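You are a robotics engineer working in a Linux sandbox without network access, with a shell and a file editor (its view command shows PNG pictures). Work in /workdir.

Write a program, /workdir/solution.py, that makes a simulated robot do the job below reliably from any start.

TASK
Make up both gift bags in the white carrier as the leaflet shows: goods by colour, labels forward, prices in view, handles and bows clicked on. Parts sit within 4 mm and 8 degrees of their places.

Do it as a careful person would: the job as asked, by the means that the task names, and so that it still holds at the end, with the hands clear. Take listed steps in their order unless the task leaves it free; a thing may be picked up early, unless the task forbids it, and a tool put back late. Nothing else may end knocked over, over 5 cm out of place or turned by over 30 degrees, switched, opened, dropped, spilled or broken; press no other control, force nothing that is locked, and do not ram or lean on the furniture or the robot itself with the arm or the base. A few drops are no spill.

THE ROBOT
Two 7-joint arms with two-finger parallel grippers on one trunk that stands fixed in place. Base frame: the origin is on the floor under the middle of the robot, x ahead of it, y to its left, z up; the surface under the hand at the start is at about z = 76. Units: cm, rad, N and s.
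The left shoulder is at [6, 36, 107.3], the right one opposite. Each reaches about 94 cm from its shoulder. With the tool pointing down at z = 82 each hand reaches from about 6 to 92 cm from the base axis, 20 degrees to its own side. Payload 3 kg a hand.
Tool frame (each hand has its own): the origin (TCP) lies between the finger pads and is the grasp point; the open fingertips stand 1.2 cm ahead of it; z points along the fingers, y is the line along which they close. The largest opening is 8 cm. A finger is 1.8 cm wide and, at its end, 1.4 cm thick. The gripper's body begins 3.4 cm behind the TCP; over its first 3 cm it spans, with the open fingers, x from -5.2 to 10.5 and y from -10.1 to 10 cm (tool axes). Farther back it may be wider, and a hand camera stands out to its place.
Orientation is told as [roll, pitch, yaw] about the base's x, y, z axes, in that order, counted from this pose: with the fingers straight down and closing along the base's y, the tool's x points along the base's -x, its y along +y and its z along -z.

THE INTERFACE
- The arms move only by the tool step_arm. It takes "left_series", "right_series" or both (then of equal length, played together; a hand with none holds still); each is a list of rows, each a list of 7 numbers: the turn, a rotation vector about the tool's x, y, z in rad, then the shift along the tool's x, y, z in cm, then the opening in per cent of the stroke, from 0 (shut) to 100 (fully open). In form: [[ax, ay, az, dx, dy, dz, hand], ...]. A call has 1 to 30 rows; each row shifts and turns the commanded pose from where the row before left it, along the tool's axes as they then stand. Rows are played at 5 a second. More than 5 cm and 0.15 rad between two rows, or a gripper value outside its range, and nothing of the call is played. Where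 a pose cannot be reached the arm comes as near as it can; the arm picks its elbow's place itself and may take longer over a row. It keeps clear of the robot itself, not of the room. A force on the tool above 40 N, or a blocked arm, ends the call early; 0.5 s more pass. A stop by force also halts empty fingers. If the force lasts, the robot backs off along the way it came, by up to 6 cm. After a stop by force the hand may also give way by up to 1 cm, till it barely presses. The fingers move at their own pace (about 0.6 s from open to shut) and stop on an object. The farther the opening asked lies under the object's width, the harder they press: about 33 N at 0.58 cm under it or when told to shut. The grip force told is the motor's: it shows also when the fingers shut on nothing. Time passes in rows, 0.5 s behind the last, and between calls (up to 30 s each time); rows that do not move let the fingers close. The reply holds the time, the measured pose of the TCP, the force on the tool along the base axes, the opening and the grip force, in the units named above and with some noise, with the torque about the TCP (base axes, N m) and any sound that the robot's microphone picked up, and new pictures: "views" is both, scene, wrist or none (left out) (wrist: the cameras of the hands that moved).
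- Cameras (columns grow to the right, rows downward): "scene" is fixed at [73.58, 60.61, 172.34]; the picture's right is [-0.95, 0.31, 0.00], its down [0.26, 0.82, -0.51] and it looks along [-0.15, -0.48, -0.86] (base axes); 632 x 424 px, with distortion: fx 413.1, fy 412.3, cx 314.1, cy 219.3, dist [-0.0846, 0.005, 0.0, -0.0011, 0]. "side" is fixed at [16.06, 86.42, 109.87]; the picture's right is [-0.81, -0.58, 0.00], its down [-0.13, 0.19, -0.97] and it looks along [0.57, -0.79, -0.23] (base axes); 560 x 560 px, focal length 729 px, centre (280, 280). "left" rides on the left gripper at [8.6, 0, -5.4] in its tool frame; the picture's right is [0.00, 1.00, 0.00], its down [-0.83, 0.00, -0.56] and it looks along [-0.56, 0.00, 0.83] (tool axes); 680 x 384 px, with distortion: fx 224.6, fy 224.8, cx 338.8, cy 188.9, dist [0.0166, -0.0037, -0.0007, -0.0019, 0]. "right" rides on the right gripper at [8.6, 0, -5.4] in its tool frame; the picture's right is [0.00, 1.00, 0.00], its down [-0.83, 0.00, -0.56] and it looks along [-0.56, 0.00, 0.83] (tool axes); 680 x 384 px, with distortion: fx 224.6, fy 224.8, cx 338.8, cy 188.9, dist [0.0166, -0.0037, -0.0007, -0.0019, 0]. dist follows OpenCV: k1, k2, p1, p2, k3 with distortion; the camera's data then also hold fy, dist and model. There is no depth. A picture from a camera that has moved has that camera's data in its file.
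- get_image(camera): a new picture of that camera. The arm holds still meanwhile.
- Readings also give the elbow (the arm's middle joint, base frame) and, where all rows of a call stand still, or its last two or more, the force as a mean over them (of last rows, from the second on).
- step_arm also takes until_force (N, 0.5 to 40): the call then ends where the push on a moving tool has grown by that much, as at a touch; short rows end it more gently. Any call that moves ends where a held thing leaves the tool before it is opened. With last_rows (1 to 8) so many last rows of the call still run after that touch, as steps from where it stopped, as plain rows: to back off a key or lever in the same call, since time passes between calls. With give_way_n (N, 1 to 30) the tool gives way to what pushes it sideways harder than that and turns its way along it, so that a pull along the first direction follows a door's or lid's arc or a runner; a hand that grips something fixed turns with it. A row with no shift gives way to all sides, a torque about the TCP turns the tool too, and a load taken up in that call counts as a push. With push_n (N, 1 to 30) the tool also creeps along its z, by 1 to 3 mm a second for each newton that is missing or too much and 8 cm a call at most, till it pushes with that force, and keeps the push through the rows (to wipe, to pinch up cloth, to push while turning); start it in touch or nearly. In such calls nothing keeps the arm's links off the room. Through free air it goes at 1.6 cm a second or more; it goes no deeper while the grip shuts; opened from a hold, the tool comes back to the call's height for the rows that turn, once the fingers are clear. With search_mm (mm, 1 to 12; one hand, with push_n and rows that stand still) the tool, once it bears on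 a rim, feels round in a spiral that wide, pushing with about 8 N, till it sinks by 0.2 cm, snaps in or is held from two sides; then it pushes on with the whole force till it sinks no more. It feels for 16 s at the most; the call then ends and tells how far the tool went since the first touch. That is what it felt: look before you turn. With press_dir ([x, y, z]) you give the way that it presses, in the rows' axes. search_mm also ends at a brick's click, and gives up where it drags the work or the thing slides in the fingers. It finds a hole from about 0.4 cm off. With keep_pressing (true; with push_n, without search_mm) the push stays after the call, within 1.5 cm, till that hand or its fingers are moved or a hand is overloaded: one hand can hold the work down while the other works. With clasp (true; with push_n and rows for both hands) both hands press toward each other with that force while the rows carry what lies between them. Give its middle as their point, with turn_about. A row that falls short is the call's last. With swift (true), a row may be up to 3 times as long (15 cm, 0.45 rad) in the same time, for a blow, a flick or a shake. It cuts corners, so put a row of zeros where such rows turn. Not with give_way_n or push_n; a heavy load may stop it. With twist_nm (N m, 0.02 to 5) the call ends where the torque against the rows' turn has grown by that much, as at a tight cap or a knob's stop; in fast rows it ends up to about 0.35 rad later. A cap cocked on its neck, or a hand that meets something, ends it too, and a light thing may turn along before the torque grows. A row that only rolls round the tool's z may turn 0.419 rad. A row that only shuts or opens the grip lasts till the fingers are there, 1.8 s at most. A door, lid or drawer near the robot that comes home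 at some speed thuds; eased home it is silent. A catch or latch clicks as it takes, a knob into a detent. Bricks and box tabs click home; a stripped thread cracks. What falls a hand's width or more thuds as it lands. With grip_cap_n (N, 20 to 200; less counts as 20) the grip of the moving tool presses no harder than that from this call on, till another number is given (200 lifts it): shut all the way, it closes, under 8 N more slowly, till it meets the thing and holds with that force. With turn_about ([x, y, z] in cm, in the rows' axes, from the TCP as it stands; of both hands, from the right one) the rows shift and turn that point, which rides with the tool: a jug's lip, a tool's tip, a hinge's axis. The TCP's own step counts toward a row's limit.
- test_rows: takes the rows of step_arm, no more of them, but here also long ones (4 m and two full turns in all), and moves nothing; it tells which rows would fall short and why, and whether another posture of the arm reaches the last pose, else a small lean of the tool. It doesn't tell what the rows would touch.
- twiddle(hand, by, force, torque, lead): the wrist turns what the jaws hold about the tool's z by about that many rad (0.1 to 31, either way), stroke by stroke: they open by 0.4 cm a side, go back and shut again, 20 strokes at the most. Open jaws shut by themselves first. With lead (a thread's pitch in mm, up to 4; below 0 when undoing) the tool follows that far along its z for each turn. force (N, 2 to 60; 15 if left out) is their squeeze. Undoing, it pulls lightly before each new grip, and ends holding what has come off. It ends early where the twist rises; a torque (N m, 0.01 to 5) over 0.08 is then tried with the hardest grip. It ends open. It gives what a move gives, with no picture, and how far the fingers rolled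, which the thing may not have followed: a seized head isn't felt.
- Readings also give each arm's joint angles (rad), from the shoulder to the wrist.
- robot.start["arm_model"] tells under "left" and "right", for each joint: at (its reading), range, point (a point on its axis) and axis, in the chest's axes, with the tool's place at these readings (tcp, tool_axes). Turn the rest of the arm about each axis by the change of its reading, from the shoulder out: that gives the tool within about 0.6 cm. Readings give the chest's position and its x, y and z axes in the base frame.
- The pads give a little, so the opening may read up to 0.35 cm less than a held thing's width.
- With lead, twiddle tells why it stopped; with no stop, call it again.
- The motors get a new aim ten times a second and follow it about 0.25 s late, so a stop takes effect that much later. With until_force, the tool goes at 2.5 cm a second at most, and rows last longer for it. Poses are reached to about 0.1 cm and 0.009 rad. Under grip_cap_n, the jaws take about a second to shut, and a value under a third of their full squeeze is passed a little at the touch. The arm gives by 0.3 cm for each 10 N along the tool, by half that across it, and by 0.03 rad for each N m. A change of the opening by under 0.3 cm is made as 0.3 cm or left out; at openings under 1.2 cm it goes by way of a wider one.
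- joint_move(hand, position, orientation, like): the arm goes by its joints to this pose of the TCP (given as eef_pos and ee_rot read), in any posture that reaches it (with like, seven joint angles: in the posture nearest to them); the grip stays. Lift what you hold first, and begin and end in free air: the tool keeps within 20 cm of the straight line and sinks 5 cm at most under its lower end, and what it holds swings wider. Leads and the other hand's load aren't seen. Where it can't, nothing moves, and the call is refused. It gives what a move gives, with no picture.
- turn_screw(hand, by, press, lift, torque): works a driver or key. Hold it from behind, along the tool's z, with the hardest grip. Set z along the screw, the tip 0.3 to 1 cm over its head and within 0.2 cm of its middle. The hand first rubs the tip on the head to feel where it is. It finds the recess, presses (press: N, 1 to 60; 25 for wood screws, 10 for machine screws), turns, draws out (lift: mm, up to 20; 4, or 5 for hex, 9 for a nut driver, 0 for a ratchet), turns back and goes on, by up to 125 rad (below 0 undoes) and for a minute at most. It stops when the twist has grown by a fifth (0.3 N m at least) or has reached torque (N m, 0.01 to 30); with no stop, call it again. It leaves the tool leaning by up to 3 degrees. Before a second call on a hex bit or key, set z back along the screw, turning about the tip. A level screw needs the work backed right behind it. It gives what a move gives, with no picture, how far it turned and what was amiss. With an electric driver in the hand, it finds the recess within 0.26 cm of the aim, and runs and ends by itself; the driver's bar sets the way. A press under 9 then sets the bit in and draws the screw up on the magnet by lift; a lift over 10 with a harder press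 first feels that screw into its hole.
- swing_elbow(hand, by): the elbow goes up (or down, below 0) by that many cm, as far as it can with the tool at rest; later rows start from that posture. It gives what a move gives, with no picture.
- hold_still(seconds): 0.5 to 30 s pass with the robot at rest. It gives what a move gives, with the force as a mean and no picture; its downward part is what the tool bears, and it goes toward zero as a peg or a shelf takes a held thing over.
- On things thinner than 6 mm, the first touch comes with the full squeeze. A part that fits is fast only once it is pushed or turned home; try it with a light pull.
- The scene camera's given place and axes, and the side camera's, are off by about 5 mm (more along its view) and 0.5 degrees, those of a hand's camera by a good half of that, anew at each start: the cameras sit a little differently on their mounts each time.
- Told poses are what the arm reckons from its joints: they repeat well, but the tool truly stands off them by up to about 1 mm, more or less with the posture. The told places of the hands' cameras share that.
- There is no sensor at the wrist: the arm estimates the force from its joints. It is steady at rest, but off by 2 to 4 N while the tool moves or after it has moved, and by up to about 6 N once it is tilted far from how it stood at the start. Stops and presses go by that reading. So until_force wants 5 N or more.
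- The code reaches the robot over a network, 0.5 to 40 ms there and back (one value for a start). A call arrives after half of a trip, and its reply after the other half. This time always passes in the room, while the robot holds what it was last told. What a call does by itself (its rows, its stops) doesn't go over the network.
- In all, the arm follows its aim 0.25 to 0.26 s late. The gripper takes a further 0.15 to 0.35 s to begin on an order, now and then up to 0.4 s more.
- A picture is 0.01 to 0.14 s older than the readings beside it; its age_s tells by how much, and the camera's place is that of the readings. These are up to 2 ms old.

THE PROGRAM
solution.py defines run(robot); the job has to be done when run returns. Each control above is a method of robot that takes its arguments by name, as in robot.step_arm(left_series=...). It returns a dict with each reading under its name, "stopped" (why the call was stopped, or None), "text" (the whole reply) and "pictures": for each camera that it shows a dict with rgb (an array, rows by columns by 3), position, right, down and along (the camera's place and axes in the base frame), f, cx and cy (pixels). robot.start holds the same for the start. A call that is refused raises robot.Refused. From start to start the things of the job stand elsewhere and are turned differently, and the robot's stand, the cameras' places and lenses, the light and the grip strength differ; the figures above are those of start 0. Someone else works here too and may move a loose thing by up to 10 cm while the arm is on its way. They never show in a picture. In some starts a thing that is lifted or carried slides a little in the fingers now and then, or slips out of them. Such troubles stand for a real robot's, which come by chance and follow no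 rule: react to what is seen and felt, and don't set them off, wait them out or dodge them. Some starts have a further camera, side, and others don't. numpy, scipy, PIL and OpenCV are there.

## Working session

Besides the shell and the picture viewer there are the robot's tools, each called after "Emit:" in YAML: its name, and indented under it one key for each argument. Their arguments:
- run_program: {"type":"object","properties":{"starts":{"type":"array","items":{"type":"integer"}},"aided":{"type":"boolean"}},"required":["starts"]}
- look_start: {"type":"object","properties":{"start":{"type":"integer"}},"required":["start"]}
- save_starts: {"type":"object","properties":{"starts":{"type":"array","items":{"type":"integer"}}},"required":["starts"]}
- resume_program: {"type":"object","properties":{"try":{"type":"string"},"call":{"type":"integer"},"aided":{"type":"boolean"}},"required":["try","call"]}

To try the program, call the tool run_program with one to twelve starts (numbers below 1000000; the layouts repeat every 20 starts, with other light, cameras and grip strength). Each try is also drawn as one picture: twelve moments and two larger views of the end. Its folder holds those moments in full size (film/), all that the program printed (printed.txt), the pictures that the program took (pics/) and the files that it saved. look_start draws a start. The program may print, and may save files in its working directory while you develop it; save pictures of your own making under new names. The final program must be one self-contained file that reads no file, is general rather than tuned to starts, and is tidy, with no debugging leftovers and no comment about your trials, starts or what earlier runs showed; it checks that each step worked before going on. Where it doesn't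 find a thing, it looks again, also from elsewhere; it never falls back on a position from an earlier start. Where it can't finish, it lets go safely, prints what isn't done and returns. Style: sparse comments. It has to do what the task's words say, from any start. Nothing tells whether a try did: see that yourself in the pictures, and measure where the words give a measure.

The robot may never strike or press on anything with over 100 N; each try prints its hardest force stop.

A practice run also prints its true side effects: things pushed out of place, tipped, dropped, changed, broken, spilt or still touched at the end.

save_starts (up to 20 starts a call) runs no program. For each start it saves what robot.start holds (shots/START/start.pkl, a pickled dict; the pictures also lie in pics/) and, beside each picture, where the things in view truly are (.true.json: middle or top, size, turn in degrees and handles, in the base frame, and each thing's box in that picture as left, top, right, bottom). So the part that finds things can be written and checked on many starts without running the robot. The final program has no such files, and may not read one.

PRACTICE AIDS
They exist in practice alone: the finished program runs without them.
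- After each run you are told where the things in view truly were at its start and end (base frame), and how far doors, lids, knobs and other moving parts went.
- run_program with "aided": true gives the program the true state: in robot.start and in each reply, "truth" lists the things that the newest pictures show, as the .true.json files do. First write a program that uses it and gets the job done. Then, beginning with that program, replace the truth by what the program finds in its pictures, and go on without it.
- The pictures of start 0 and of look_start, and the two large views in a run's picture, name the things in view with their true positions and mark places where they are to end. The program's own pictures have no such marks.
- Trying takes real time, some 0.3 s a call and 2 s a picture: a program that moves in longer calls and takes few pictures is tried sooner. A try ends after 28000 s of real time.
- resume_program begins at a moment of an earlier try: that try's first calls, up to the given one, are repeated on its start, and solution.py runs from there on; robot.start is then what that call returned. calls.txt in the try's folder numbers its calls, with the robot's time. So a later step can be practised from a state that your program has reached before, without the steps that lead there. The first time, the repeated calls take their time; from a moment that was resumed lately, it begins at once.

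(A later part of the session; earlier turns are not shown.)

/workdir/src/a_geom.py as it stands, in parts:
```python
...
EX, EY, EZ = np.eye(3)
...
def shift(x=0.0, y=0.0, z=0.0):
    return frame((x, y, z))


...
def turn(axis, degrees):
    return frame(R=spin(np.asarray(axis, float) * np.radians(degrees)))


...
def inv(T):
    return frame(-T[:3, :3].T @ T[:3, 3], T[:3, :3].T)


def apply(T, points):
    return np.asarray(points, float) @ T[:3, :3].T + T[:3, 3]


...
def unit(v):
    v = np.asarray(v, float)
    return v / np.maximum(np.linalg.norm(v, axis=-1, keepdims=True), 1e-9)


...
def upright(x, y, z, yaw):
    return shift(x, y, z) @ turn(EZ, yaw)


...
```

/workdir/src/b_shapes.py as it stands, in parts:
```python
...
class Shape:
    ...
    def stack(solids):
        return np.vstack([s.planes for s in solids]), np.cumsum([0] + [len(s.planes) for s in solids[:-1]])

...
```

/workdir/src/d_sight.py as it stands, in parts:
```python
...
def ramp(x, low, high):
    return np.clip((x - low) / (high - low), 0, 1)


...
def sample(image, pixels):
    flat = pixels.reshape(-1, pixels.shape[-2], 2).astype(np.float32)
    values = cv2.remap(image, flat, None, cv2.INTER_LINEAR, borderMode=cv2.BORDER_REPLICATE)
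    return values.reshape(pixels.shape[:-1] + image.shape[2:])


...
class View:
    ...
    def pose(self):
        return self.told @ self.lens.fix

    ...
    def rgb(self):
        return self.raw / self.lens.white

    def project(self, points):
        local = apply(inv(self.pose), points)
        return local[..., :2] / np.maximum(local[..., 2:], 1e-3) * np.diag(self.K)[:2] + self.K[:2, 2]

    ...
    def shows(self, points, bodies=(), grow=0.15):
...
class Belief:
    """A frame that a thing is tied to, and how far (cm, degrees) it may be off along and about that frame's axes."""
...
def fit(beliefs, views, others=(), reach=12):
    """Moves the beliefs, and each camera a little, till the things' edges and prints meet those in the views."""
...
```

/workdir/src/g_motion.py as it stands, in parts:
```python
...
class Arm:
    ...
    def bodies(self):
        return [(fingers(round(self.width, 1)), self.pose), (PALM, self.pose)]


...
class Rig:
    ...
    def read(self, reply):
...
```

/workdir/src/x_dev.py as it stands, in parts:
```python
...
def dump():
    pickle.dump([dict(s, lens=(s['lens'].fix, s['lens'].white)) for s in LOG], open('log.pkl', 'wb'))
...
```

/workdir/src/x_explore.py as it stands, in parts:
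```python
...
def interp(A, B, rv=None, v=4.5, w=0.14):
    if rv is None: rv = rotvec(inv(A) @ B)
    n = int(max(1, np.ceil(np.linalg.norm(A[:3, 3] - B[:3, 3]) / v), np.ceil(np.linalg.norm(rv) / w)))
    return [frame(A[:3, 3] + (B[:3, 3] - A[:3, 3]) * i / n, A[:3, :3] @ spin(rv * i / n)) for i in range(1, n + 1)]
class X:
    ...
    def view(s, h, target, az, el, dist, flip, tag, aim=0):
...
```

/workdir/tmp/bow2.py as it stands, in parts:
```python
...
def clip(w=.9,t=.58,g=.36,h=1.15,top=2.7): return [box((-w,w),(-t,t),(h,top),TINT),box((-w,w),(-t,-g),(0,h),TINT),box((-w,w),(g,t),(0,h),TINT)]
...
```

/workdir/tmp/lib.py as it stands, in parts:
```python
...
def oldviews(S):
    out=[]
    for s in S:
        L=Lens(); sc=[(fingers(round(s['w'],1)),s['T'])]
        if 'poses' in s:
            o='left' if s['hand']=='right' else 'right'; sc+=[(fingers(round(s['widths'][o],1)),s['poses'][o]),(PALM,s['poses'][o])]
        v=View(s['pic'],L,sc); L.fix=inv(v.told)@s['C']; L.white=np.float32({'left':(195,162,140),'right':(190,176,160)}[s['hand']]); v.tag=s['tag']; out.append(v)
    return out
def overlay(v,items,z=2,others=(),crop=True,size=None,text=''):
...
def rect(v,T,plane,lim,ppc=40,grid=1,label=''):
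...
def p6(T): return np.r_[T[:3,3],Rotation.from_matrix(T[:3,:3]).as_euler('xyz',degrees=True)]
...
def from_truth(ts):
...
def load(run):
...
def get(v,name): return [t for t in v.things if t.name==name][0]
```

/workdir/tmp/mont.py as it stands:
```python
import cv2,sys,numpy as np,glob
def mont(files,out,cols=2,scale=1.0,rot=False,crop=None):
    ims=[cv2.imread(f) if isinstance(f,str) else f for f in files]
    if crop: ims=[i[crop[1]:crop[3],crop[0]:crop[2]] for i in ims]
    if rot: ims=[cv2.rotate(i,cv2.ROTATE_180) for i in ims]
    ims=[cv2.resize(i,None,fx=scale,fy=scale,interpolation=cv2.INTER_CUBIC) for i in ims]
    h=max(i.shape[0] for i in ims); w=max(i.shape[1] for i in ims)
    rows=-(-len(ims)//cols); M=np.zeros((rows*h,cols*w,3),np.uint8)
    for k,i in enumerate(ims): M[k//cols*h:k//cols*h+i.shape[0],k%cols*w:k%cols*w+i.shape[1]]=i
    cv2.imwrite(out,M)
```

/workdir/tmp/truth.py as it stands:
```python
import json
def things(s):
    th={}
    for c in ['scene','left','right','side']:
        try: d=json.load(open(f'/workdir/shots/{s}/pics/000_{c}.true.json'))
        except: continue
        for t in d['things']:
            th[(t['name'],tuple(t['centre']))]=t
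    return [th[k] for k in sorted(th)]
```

View /workdir/tmp/a.png

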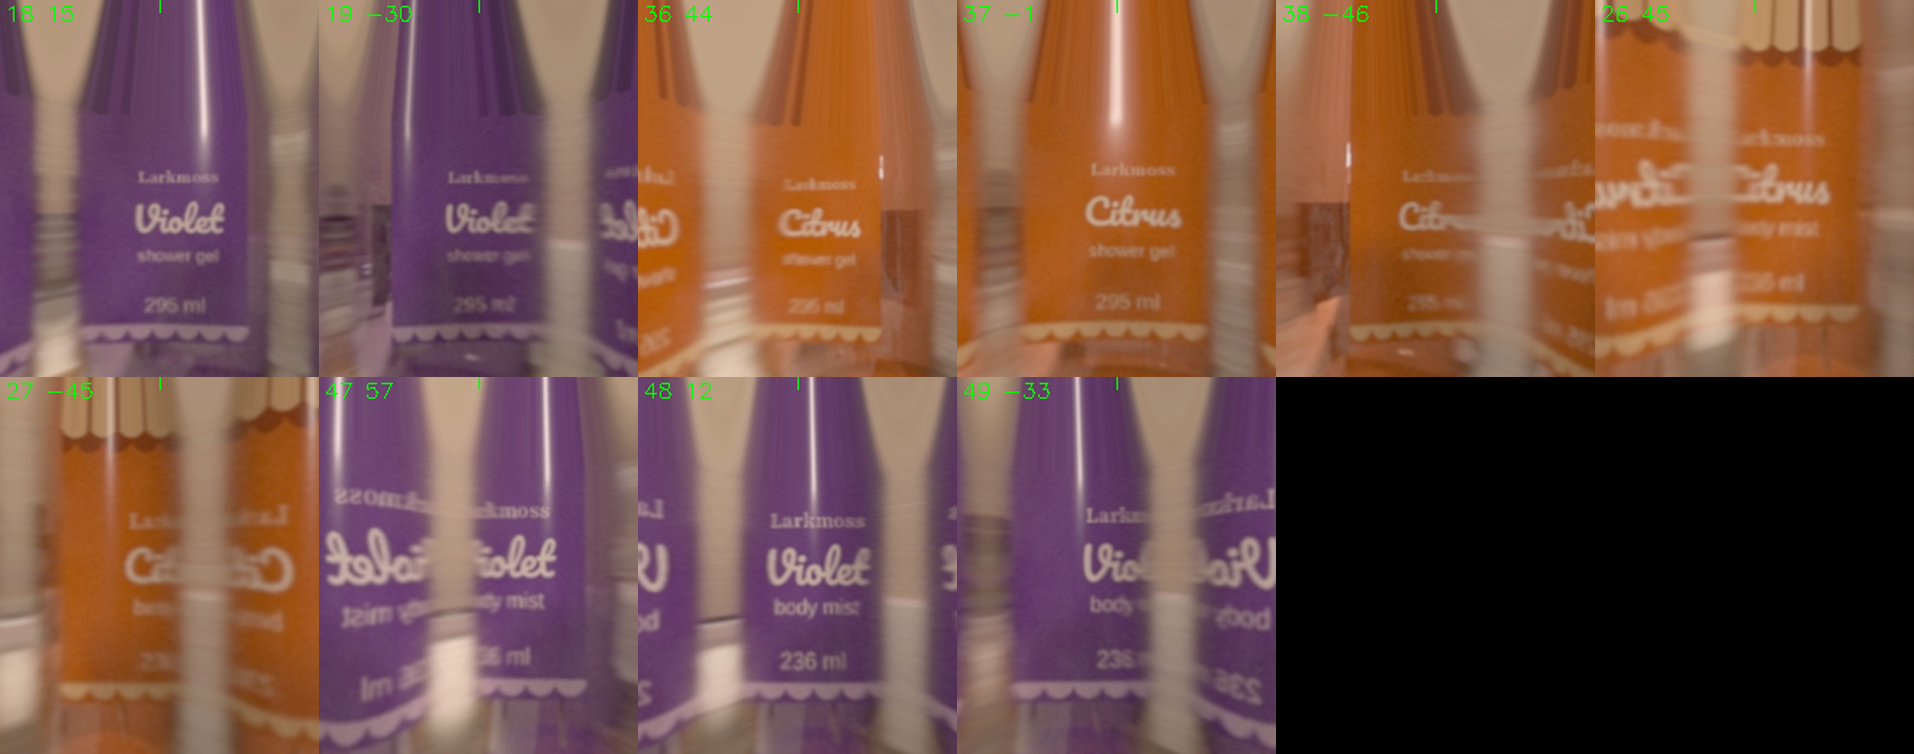

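```bash
cd /workdir && python - <<'E'
exec(open('tmp/lib.py').read())
V=load(7)
out=[]
for i,n in ((8,'purple gel'),(10,'purple gel'),(16,'purple gel'),(24,'purple gel'),(20,'purple gel'),(22,'purple gel'),(34,'orange gel'),(42,'orange gel'),(8,'orange mist'),(25,'orange mist'),(33,'orange mist'),(30,'orange mist'),(14,'purple mist'),(43,'purple mist'),(51,'purple mist')):
    v=V[i]; t=[t for t in from_truth(v.log['truth']) if t.name==n][0]
    out.append(overlay(v,[(t.shape,t.pose)],3,size=390,text=f'{i} {v.tag}'))
mont(out,'tmp/a.png',5)
E
```

```text
(no output)
```

View /workdir/tmp/a.png

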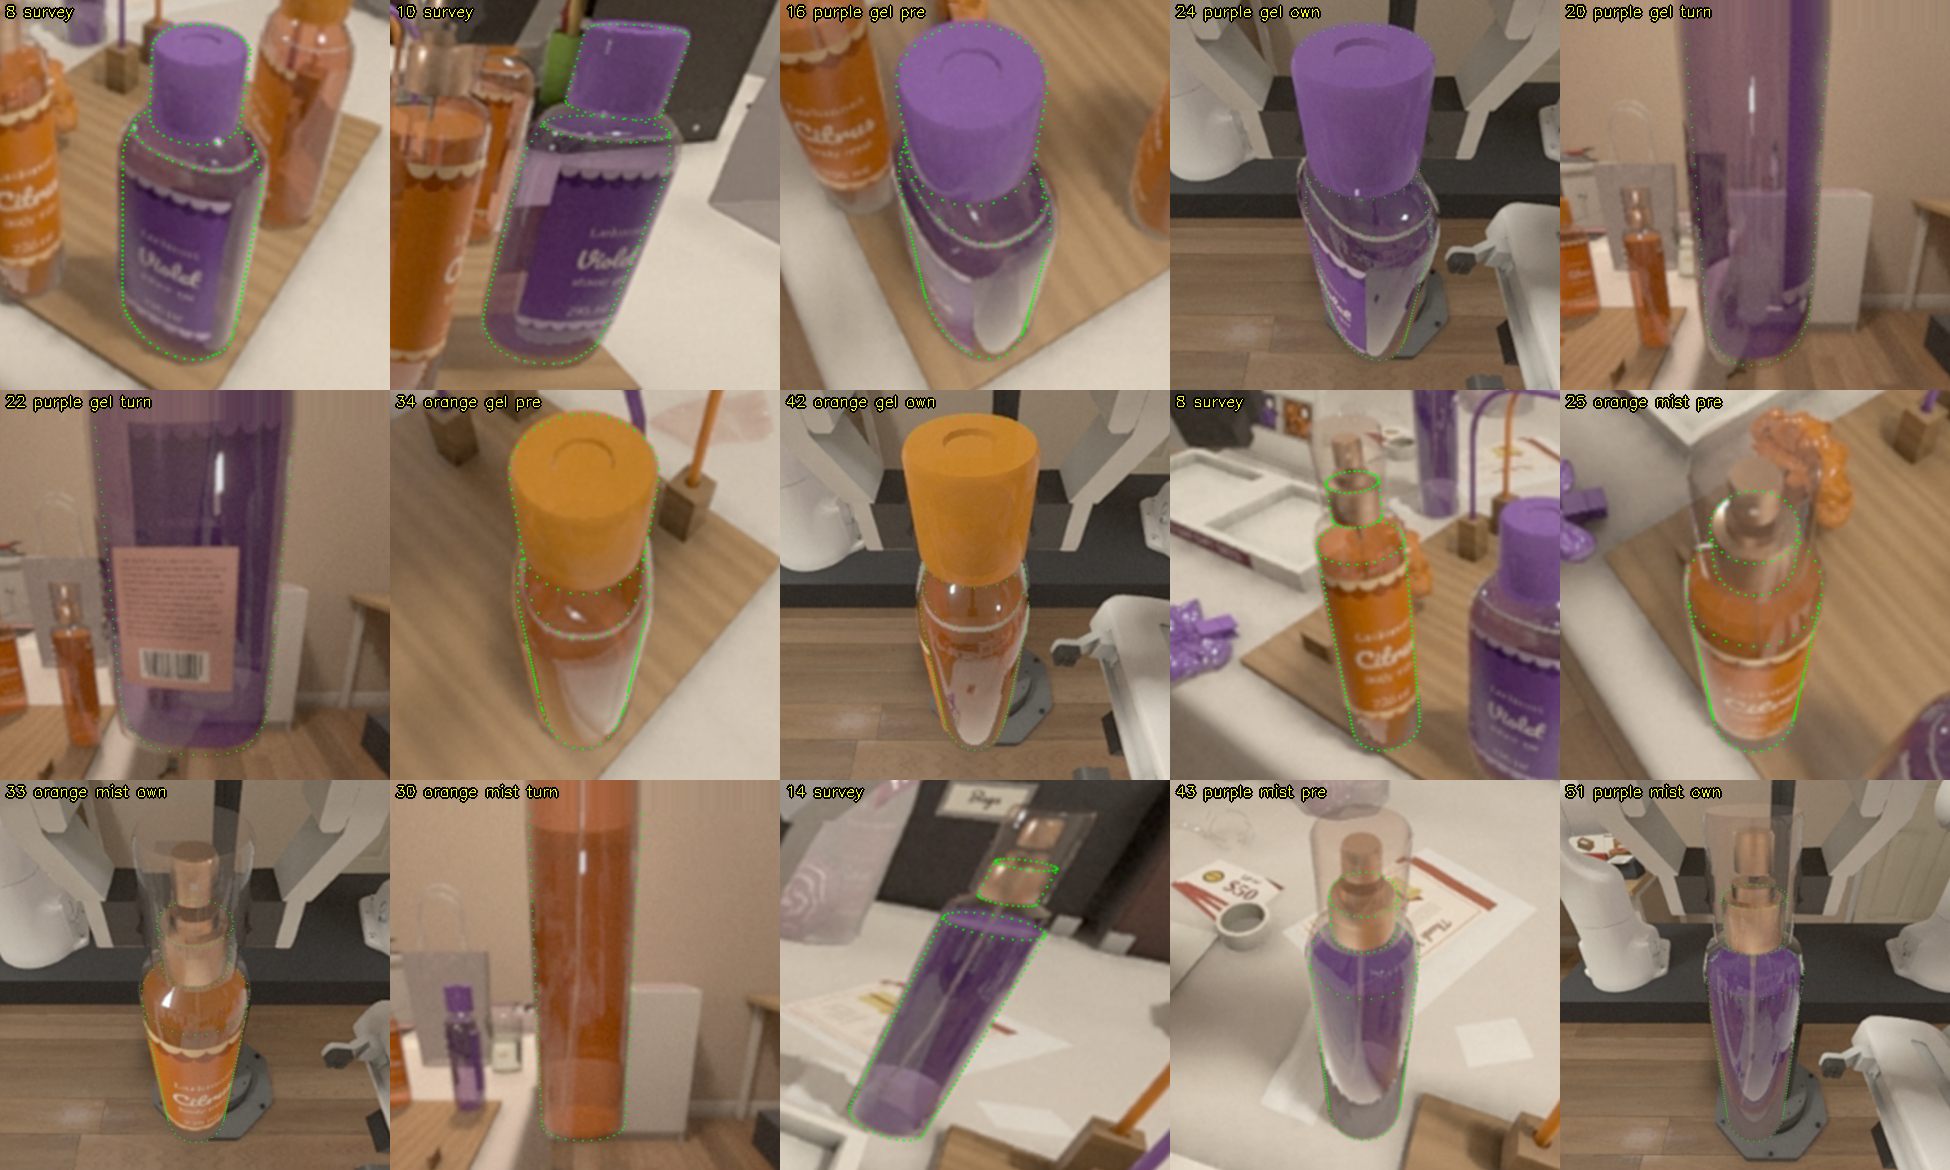

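```bash
cd /workdir && cat > tmp/lab2.py <<'E'
exec(open('tmp/lib.py').read())
V=load(7); V0=oldviews(pickle.load(open('tmp/S0.pkl','rb'))); V6=oldviews(pickle.load(open('tmp/S6.pkl','rb')))
print([(i,v.tag) for i,v in enumerate(V0)]); print([(i,v.tag) for i,v in enumerate(V6)])
T=from_truth(_things(0)); fl=sorted([t for t in T if t.kind=='flag'],key=lambda t:t.pose[0,3])[0]
out=[]
c=[]
for k,v in enumerate(V+V0+V6):
    P=apply(fl.pose,[(x,-.1,z) for x in(-2,2) for z in(5.5,9.5)]); e=apply(inv(fl.pose),v.pose[:3,3])-(0,0,7.5)
    if v.shows(P,[(t.shape,t.pose) for t in T if t is not fl]).all() and e[1]<0: c.append((np.linalg.norm(e)/(-unit(e)[1]),k,v))
for d,k,v in sorted(c,key=lambda x:x[0])[:6]:
    b=Belief(fl,fl.pose,(.3,.3,.1,2,.5,2)); fit([b],[v],reach=6); print(k,d,p6(inv(fl.pose)@b.pose),b.score)
    out.append(rect(v,b.pose,('y',-.1),(-3,3,3,10.5),50,label=str(k)))
L=upright(83.4,20,76,-90)@turn(EX,-14)
mont(out,'tmp/a.png',6)
mont([rect(v,L,('y',0),(-23,23,-1,33),14,grid=5,label=str(v.id)) for v in (V[2],V[4],V[0],V[14],V[5],V[6])],'tmp/b.png',3)
A,B=cv2.imread('tmp/a.png'),cv2.imread('tmp/b.png'); cv2.imwrite('tmp/a.png',np.vstack([np.pad(A,((0,0),(0,B.shape[1]-A.shape[1]),(0,0))),B]))
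E
python tmp/lab2.py
```

```text
Traceback (most recent call last):
  File "/workdir/tmp/lab2.py", line 2, in <module>
    V=load(7); V0=oldviews(pickle.load(open('tmp/S0.pkl','rb'))); V6=oldviews(pickle.load(open('tmp/S6.pkl','rb')))
                                                                     ~~~~~~~~^^^^^^^^^^^^^^^^^^^^^^^^^^^^^^^^^^^^^^
  File "<string>", line 13, in oldviews
  File "/workdir/src/d_sight.py", line 35, in __init__
    self.size = np.array(picture["rgb"].shape[1::-1])
                         ~~~~~~~^^^^^^^
KeyError: 'rgb'
```

View /workdir/tmp/a.png

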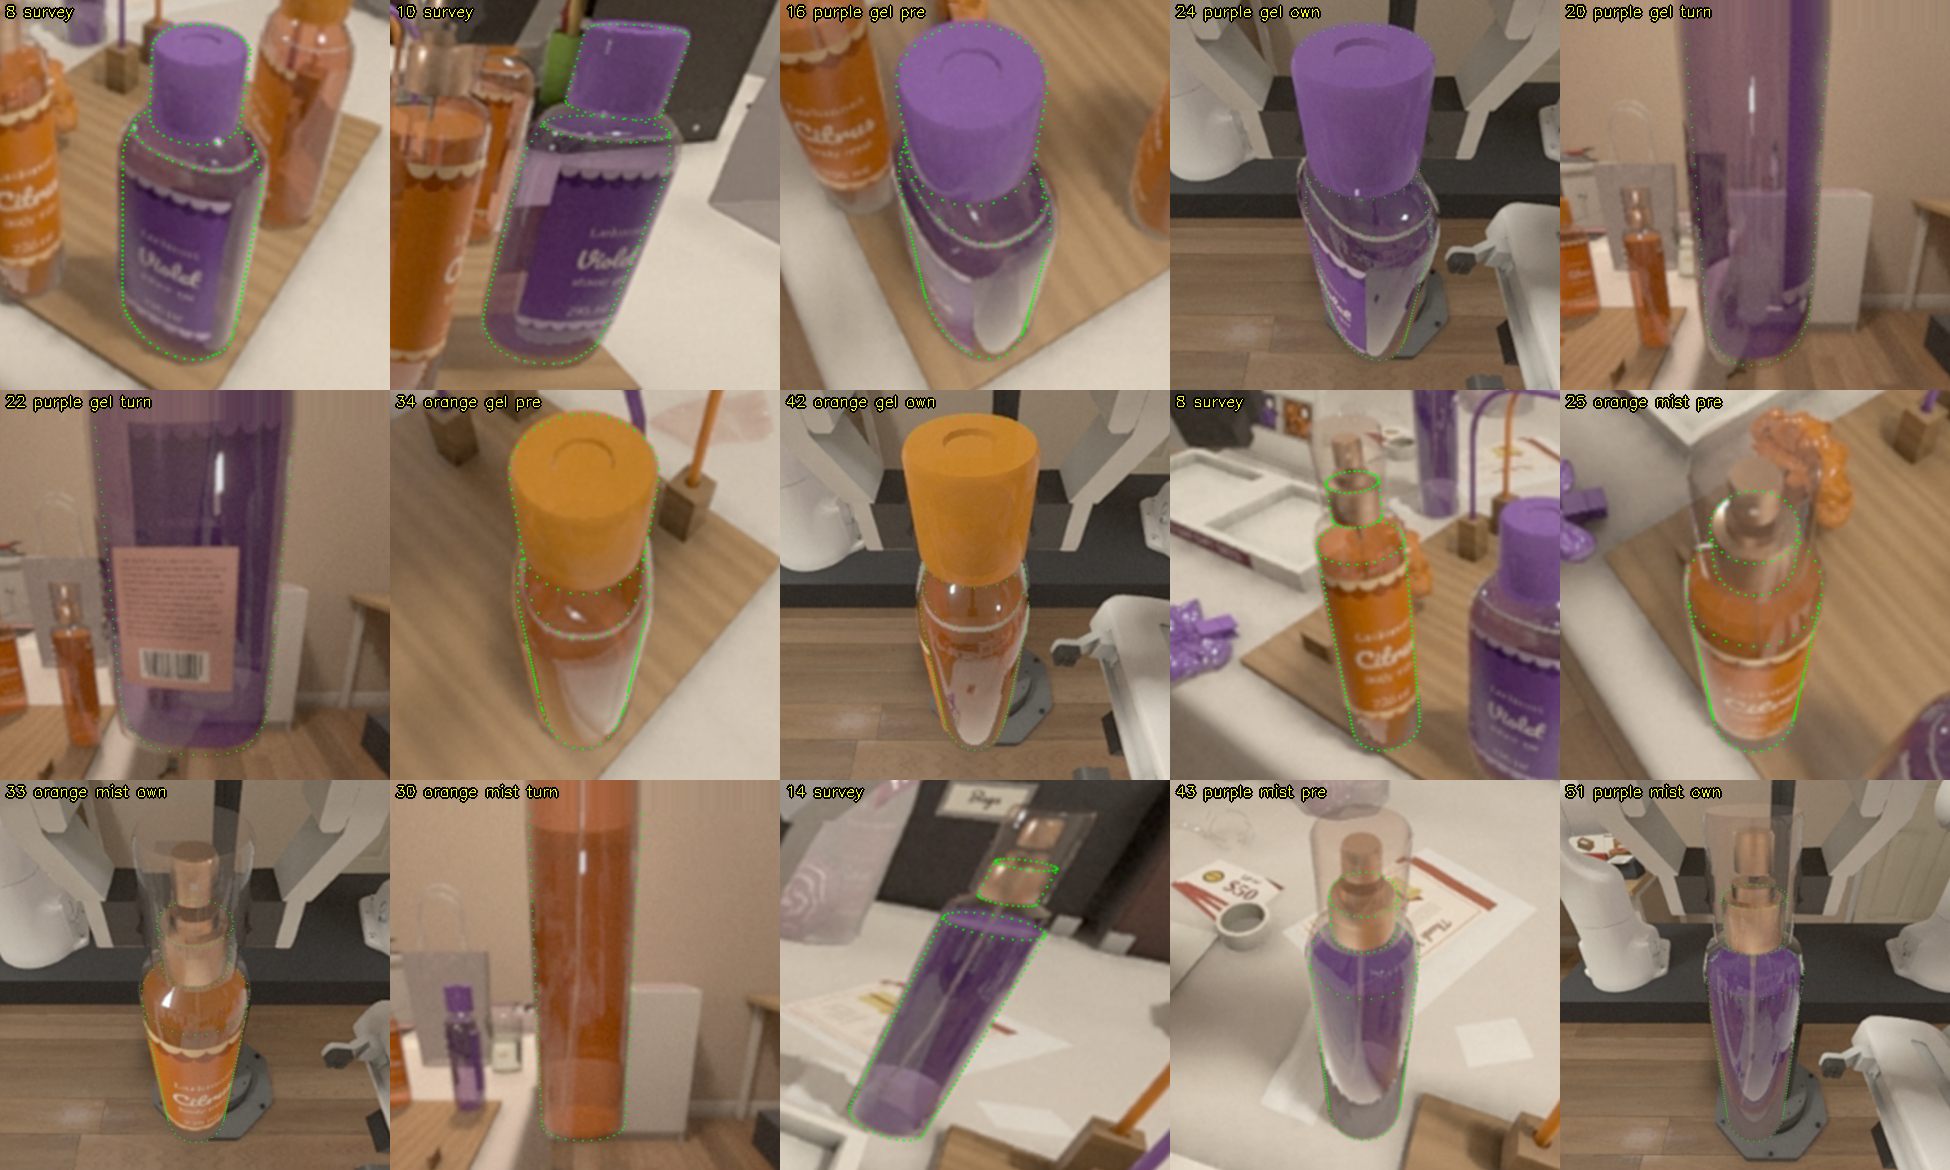

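```bash
cd /workdir && sed -i "s/; V6=oldviews.*/; V6=[]/" tmp/lab2.py && python tmp/lab2.py
```

```text
[(0, 'otote az0 el80 d15 f0'), (1, 'otote az0 el55 d15 f0'), (2, 'otote az0 el25 d15 f0'), (3, 'otote az-60 el50 d15 f0'), (4, 'otote az60 el70 d15 f0'), (5, 'otote az100 el88 d15 f0'), (6, 'otote az160 el70 d15 f0'), (7, 'pouf az0 el80 d14 f0'), (8, 'pouf az0 el40 d12 f0'), (9, 'pouf az0 el8 d19 f1'), (10, 'pouf az90 el50 d16 f0'), (11, 'pouf az180 el60 d12 f0'), (12, 'pouf az-90 el55 d12 f0'), (13, 'flag az0 el70 d19 f0'), (14, 'flag az30 el30 d14 f0'), (15, 'carrier az0 el80 d17 f0'), (16, 'carrier az0 el45 d17 f0'), (17, 'carrier az-90 el75 d17 f0'), (18, 'pbow az0 el80 d11 f0'), (19, 'pbow az0 el50 d11 f0'), (20, 'pbow az45 el50 d11 f0'), (21, 'pbow az90 el60 d11 f0'), (22, 'pbow az150 el60 d11 f0'), (23, 'pbow az-60 el50 d11 f0'), (24, 'pbow az0 el10 d15 f1'), (25, 'obow az0 el85 d18 f0'), (26, 'obow az-45 el50 d18 f0'), (27, 'obow az-90 el50 d15 f0'), (28, 'obow az170 el60 d18 f0'), (29, 'obow az90 el70 d11 f0'), (30, 'handle az0 el60 d18 f0'), (31, 'handle az-30 el30 d18 f0'), (32, 'handle az-70 el30 d25 f1'), (33, 'bottles az0 el15 d18 f0'), (34, 'bottles az45 el10 d18 f1'), (35, 'bottles az0 el50 d18 f0'), (36, 'bottles az0 el85 d18 f0')]
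[]
88 13.206727832227369 [-0.14  0.13  0.1   0.17 -0.08  0.61] 0.7971333050539013
103 15.603979916204374 [ 0.04 -0.13  0.09  0.02 -0.27 -1.94] 0.7839647412161475
99 27.409439284936322 [-0.03  0.05  0.12  0.46 -0.3  -0.53] 0.8038199538808962
82 31.049830505371226 [ 0.55 -0.6   0.23 -0.76 -0.84 -2.76] 0.8892237855226226
6 38.93631484694576 [ 0.05 -0.1   0.12  1.67 -0.69  1.12] 0.7616402303962071
91 44.92885985238104 [ 0.08  0.2  -0.06 -2.15 -0.13 -6.11] 0.6973046562900039
```

View /workdir/tmp/a.png

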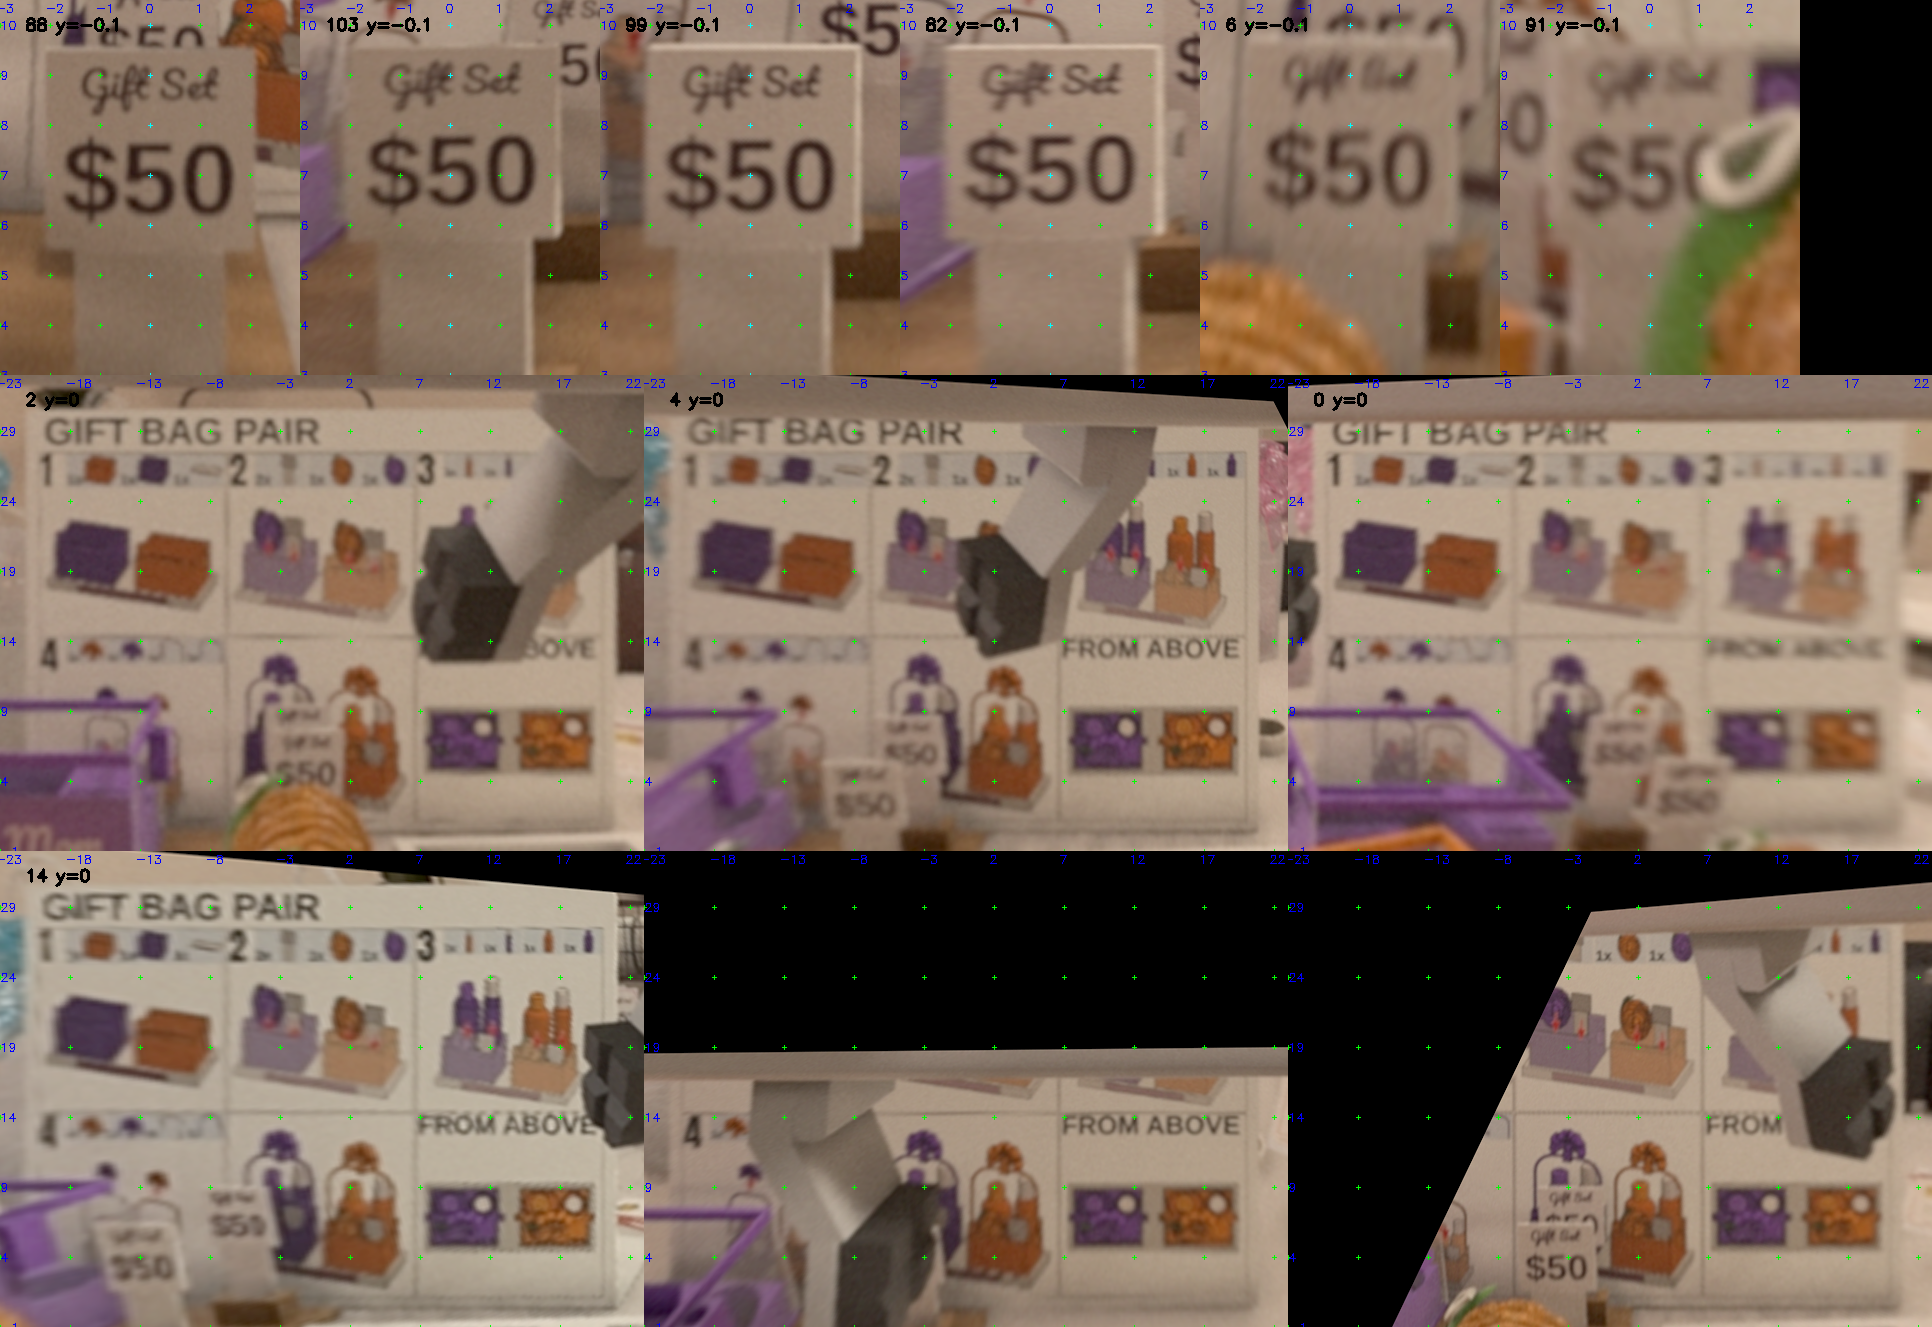

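```bash
cd /workdir && cat >> src/b_shapes.py <<'E'


def flat(y, lean=0.0):
    """A face toward the front, as a map from (u, v) to points and normals."""
    R = turn(EX, -lean)[:3, :3]
    return lambda u, v: (np.stack([u, 0 * u + y, v], -1) @ R.T, np.broadcast_to(-R[:, 1], (*u.shape, 3)))


def wrapped(a, b):
    """The wall of an upright oval bottle, with u running round it from the front (from the back if a, b < 0)."""
    angles = np.linspace(-np.pi, np.pi, 361)
    arc = np.cumsum(np.hypot(a * np.cos(angles), b * np.sin(angles))) * np.pi / 180

    def surface(u, v):
        t = np.interp(u, arc - arc[180], angles)
        return np.stack([a * np.sin(t), -b * np.cos(t), v], -1), unit(np.stack([b * np.sin(t), -a * np.cos(t), 0 * t], -1))
    return surface


def stripes(image, size):
    """What changes from top to bottom in a picture; glints on a bottle run the other way and drop out."""
    return image - cv2.blur(image, (1, size))


class Print:
    """A pattern on a part's surface; it is centred on u = 0, and its top row lies at v = top."""
    MARGIN, HALF = 10, 7

    def __init__(self, name, step, top, surface, colour=None):
        image = cv2.imdecode(np.frombuffer(base64.b85decode(PATTERNS[name]), np.uint8), cv2.IMREAD_GRAYSCALE)
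        self.step, self.colour, m, h = step, colour, self.MARGIN, self.HALF
        self.image = cv2.GaussianBlur(image / np.float32(image.max()), (0, 0), 0.5)
        self.padded = np.pad(self.image, m, constant_values=np.median(self.image))
        rows, columns = np.indices(self.padded.shape) - m
        self.points, self.normals = surface(step * (columns - (image.shape[1] - 1) / 2), top - step * rows)
        spots = itertools.product(*(np.linspace(m + h, m + n - h - 1, max(1, (n - h) // h)).astype(int) for n in image.shape))
        self.spots = np.array([(r, c) for r, c in spots if self.padded[r - h + 1:r + h, c - h + 1:c + h].std() > 0.08])

    def shown(self, T, view, bodies, index):
        points = apply(T, self.points[index])
        facing = (unit(view.pose[:3, 3] - points) * (self.normals[index] @ T[:3, :3].T)).sum(-1) > 0.3
        if facing.any():
            facing[facing] = view.shows(points[facing], bodies)
        return facing

    def likeness(self, T, view, bodies=()):
        """How much of the pattern the view bears out for the part at frame T."""
        shown = self.shown(T, view, bodies, np.s_[2::4, 2::4])
        if not shown.any():
            return 0.0
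        mask = cv2.erode(cv2.resize(shown.astype(np.float32), self.padded.shape[::-1]), np.ones((3, 3)))
        seen, own = (mask * stripes(cv2.GaussianBlur(image, (0, 0), 1.2), 11)
                     for image in (sample(view.pale, view.project(apply(T, self.points))), self.padded))
        match = (seen * own).sum() / np.sqrt(((seen ** 2).sum() + 1e-4 * mask.sum() + 1e-6) * ((own ** 2).sum() + 1e-6))
        return max(match, 0) ** 2 * np.sqrt((own ** 2).sum())

    def cues(self, T, view, bodies, reach):
        """Like edge_cues, from patches of the pattern that are found again in the view."""
        h = self.HALF
        around = self.spots[:, None] + h * np.array([(0, 0), (-1, -1), (-1, 1), (1, -1), (1, 1)])
        spots = self.spots[self.shown(T, view, bodies, (around[..., 0], around[..., 1])).all(1)]
        if not len(spots):
            return None
        points = apply(T, self.points)
        pixels = view.project(points)
        seen, slopes = sample(view.pale, pixels), np.stack(np.gradient(pixels, axis=(0, 1)), -1)[tuple(spots.T)]
        scale = np.median(np.linalg.norm(slopes, axis=1), 0)
        blur = np.sqrt(np.clip((1.1 / scale) ** 2 - 0.8, 0.01, 9))
        own, far = cv2.GaussianBlur(self.padded, (0, 0), blur[1], None, blur[0]), int(min(self.MARGIN, 2 + reach / scale.min()))
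        rows = []
        for (r, c), slope in zip(spots, slopes):
            match = cv2.matchTemplate(seen[r - h - far:r + h + far + 1, c - h - far:c + h + far + 1],
                                      own[r - h:r + h + 1, c - h:c + h + 1], cv2.TM_CCOEFF_NORMED)
            away = np.linalg.norm((np.moveaxis(np.indices(match.shape), 0, -1) - far) @ slope.T, axis=2)
            i, j = np.add(np.unravel_index((match - 0.1 * away / reach)[1:-1, 1:-1].argmax(), (2 * far - 1,) * 2), 1)
            m = match[i - 1:i + 2, j - 1:j + 2]
            skewed = (m[0, 2] + m[2, 0] - m[0, 0] - m[2, 2]) / 4
            sharp, ways = np.linalg.eigh([[2 * m[1, 1] - m[0, 1] - m[2, 1], skewed], [skewed, 2 * m[1, 1] - m[1, 0] - m[1, 2]]])
            for sharpness, way in zip(sharp, ways.T):
                finer = np.clip(way @ (m[2, 1] - m[0, 1], m[1, 2] - m[1, 0]) / 2 / max(sharpness, 0.01), -1, 1)
                normal = unit(np.linalg.solve(slope.T, way))
                offset = normal @ slope @ (np.array([i, j]) - far + finer * way)
                if sharpness > 0.2 * sharp[1]:
                    rows.append([*points[r, c], *pixels[r, c], *normal, offset, ramp(m[1, 1], 0.6, 0.85)])
        return np.split(np.repeat(rows, 2, 0), (3, 5, 7, 8), 1) if rows else None
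E
cat > tmp/mkprints.py <<'E'
exec(open('tmp/lib.py').read())
V=load(7); V0=oldviews(pickle.load(open('tmp/S0.pkl','rb')))
def grab(surface,shape,step,top,items,power=3,bodies=lambda v:()):
    r,c=np.indices(shape); P,N=surface(step*(c-(shape[1]-1)/2),top-step*r); S=0;W=1e-9
    for v,T in items:
        p=apply(T,P); e=v.pose[:3,3]-p; f=(unit(e)*(N@T[:3,:3].T)).sum(-1)
        w=(np.clip(f-.15,0,1)/apply(inv(v.pose),p)[...,2].clip(1)*15)**power*v.shows(p.reshape(-1,3),bodies(v),.3).reshape(shape)
        a=sample(v.rgb.min(2).astype(np.float32),v.project(p)); S=S+a*w; W=W+w
    return (S/W).astype(np.float32),W
def tr(i,n): return V[i],[t for t in from_truth(V[i].log['truth']) if t.name==n][0].pose
out={}
def levels(a,lo,hi,n=4): return np.round(ramp(a,lo,hi)*(n-1)).astype(np.uint8)
def tophat(a):
    b=a-cv2.morphologyEx(a,cv2.MORPH_OPEN,np.ones((11,1))); return b
gel,mist=wrapped(3.3,2.25),wrapped(2.25,2.25)
raw={}
raw['purple gel']=grab(gel,(96,64),.1,11.5,[tr(i,'purple gel') for i in (18,19,8,10)])
raw['orange gel']=grab(gel,(96,64),.1,11.5,[tr(i,'orange gel') for i in (36,37,38)])
raw['orange mist']=grab(mist,(104,74),.1,13.1,[tr(i,'orange mist') for i in (26,27,8)])
raw['purple mist']=grab(mist,(104,74),.1,13.1,[tr(i,'purple mist') for i in (47,48,49)])
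raw['gel back']=grab(wrapped(-3.3,-2.25),(64,48),.1,8.2,[tr(22,'purple gel'),tr(41,'orange gel')])
T=from_truth(_things(0)); fl=sorted([t for t in T if t.kind=='flag'],key=lambda t:t.pose[0,3])[0]
b=Belief(fl,fl.pose,(.3,.3,.1,2,.5,2)); fit([b],[V[88]],reach=6)
raw['flag']=grab(flat(-.1),(36,38),.1,9.3,[(V[88],b.pose@shift(0,0,.05))])
L=upright(83.4,20,76,-90); B=[(t.shape,t.pose) for t in T]
raw['leaflet']=grab(flat(0,14),(68,100),.4,30,[(V[i],L) for i in (0,2,4,5,6,14)],1,lambda v:B)
car=get(V[20],'carrier')
raw['carrier']=grab(flat(-6.6),(15,140),.15,2.25,[(V[i],car.pose) for i in (2,4,10,14,12)]+[(V0[16],car.pose)],3,lambda v:[(t.shape,t.pose) for t in T if t.kind!='carrier'])
pickle.dump(raw,open('tmp/rawprints.pkl','wb'))
ims=[cv2.cvtColor(cv2.resize((np.clip(a,0,1)*255).astype(np.uint8),None,fx=4,fy=4,interpolation=0),8) for a,w in raw.values()]
mont(ims,'tmp/a.png',4)
E
echo 'PATTERNS = {}' > src/b_templates.py; python tmp/mkprints.py
```

```text
(no output)
```

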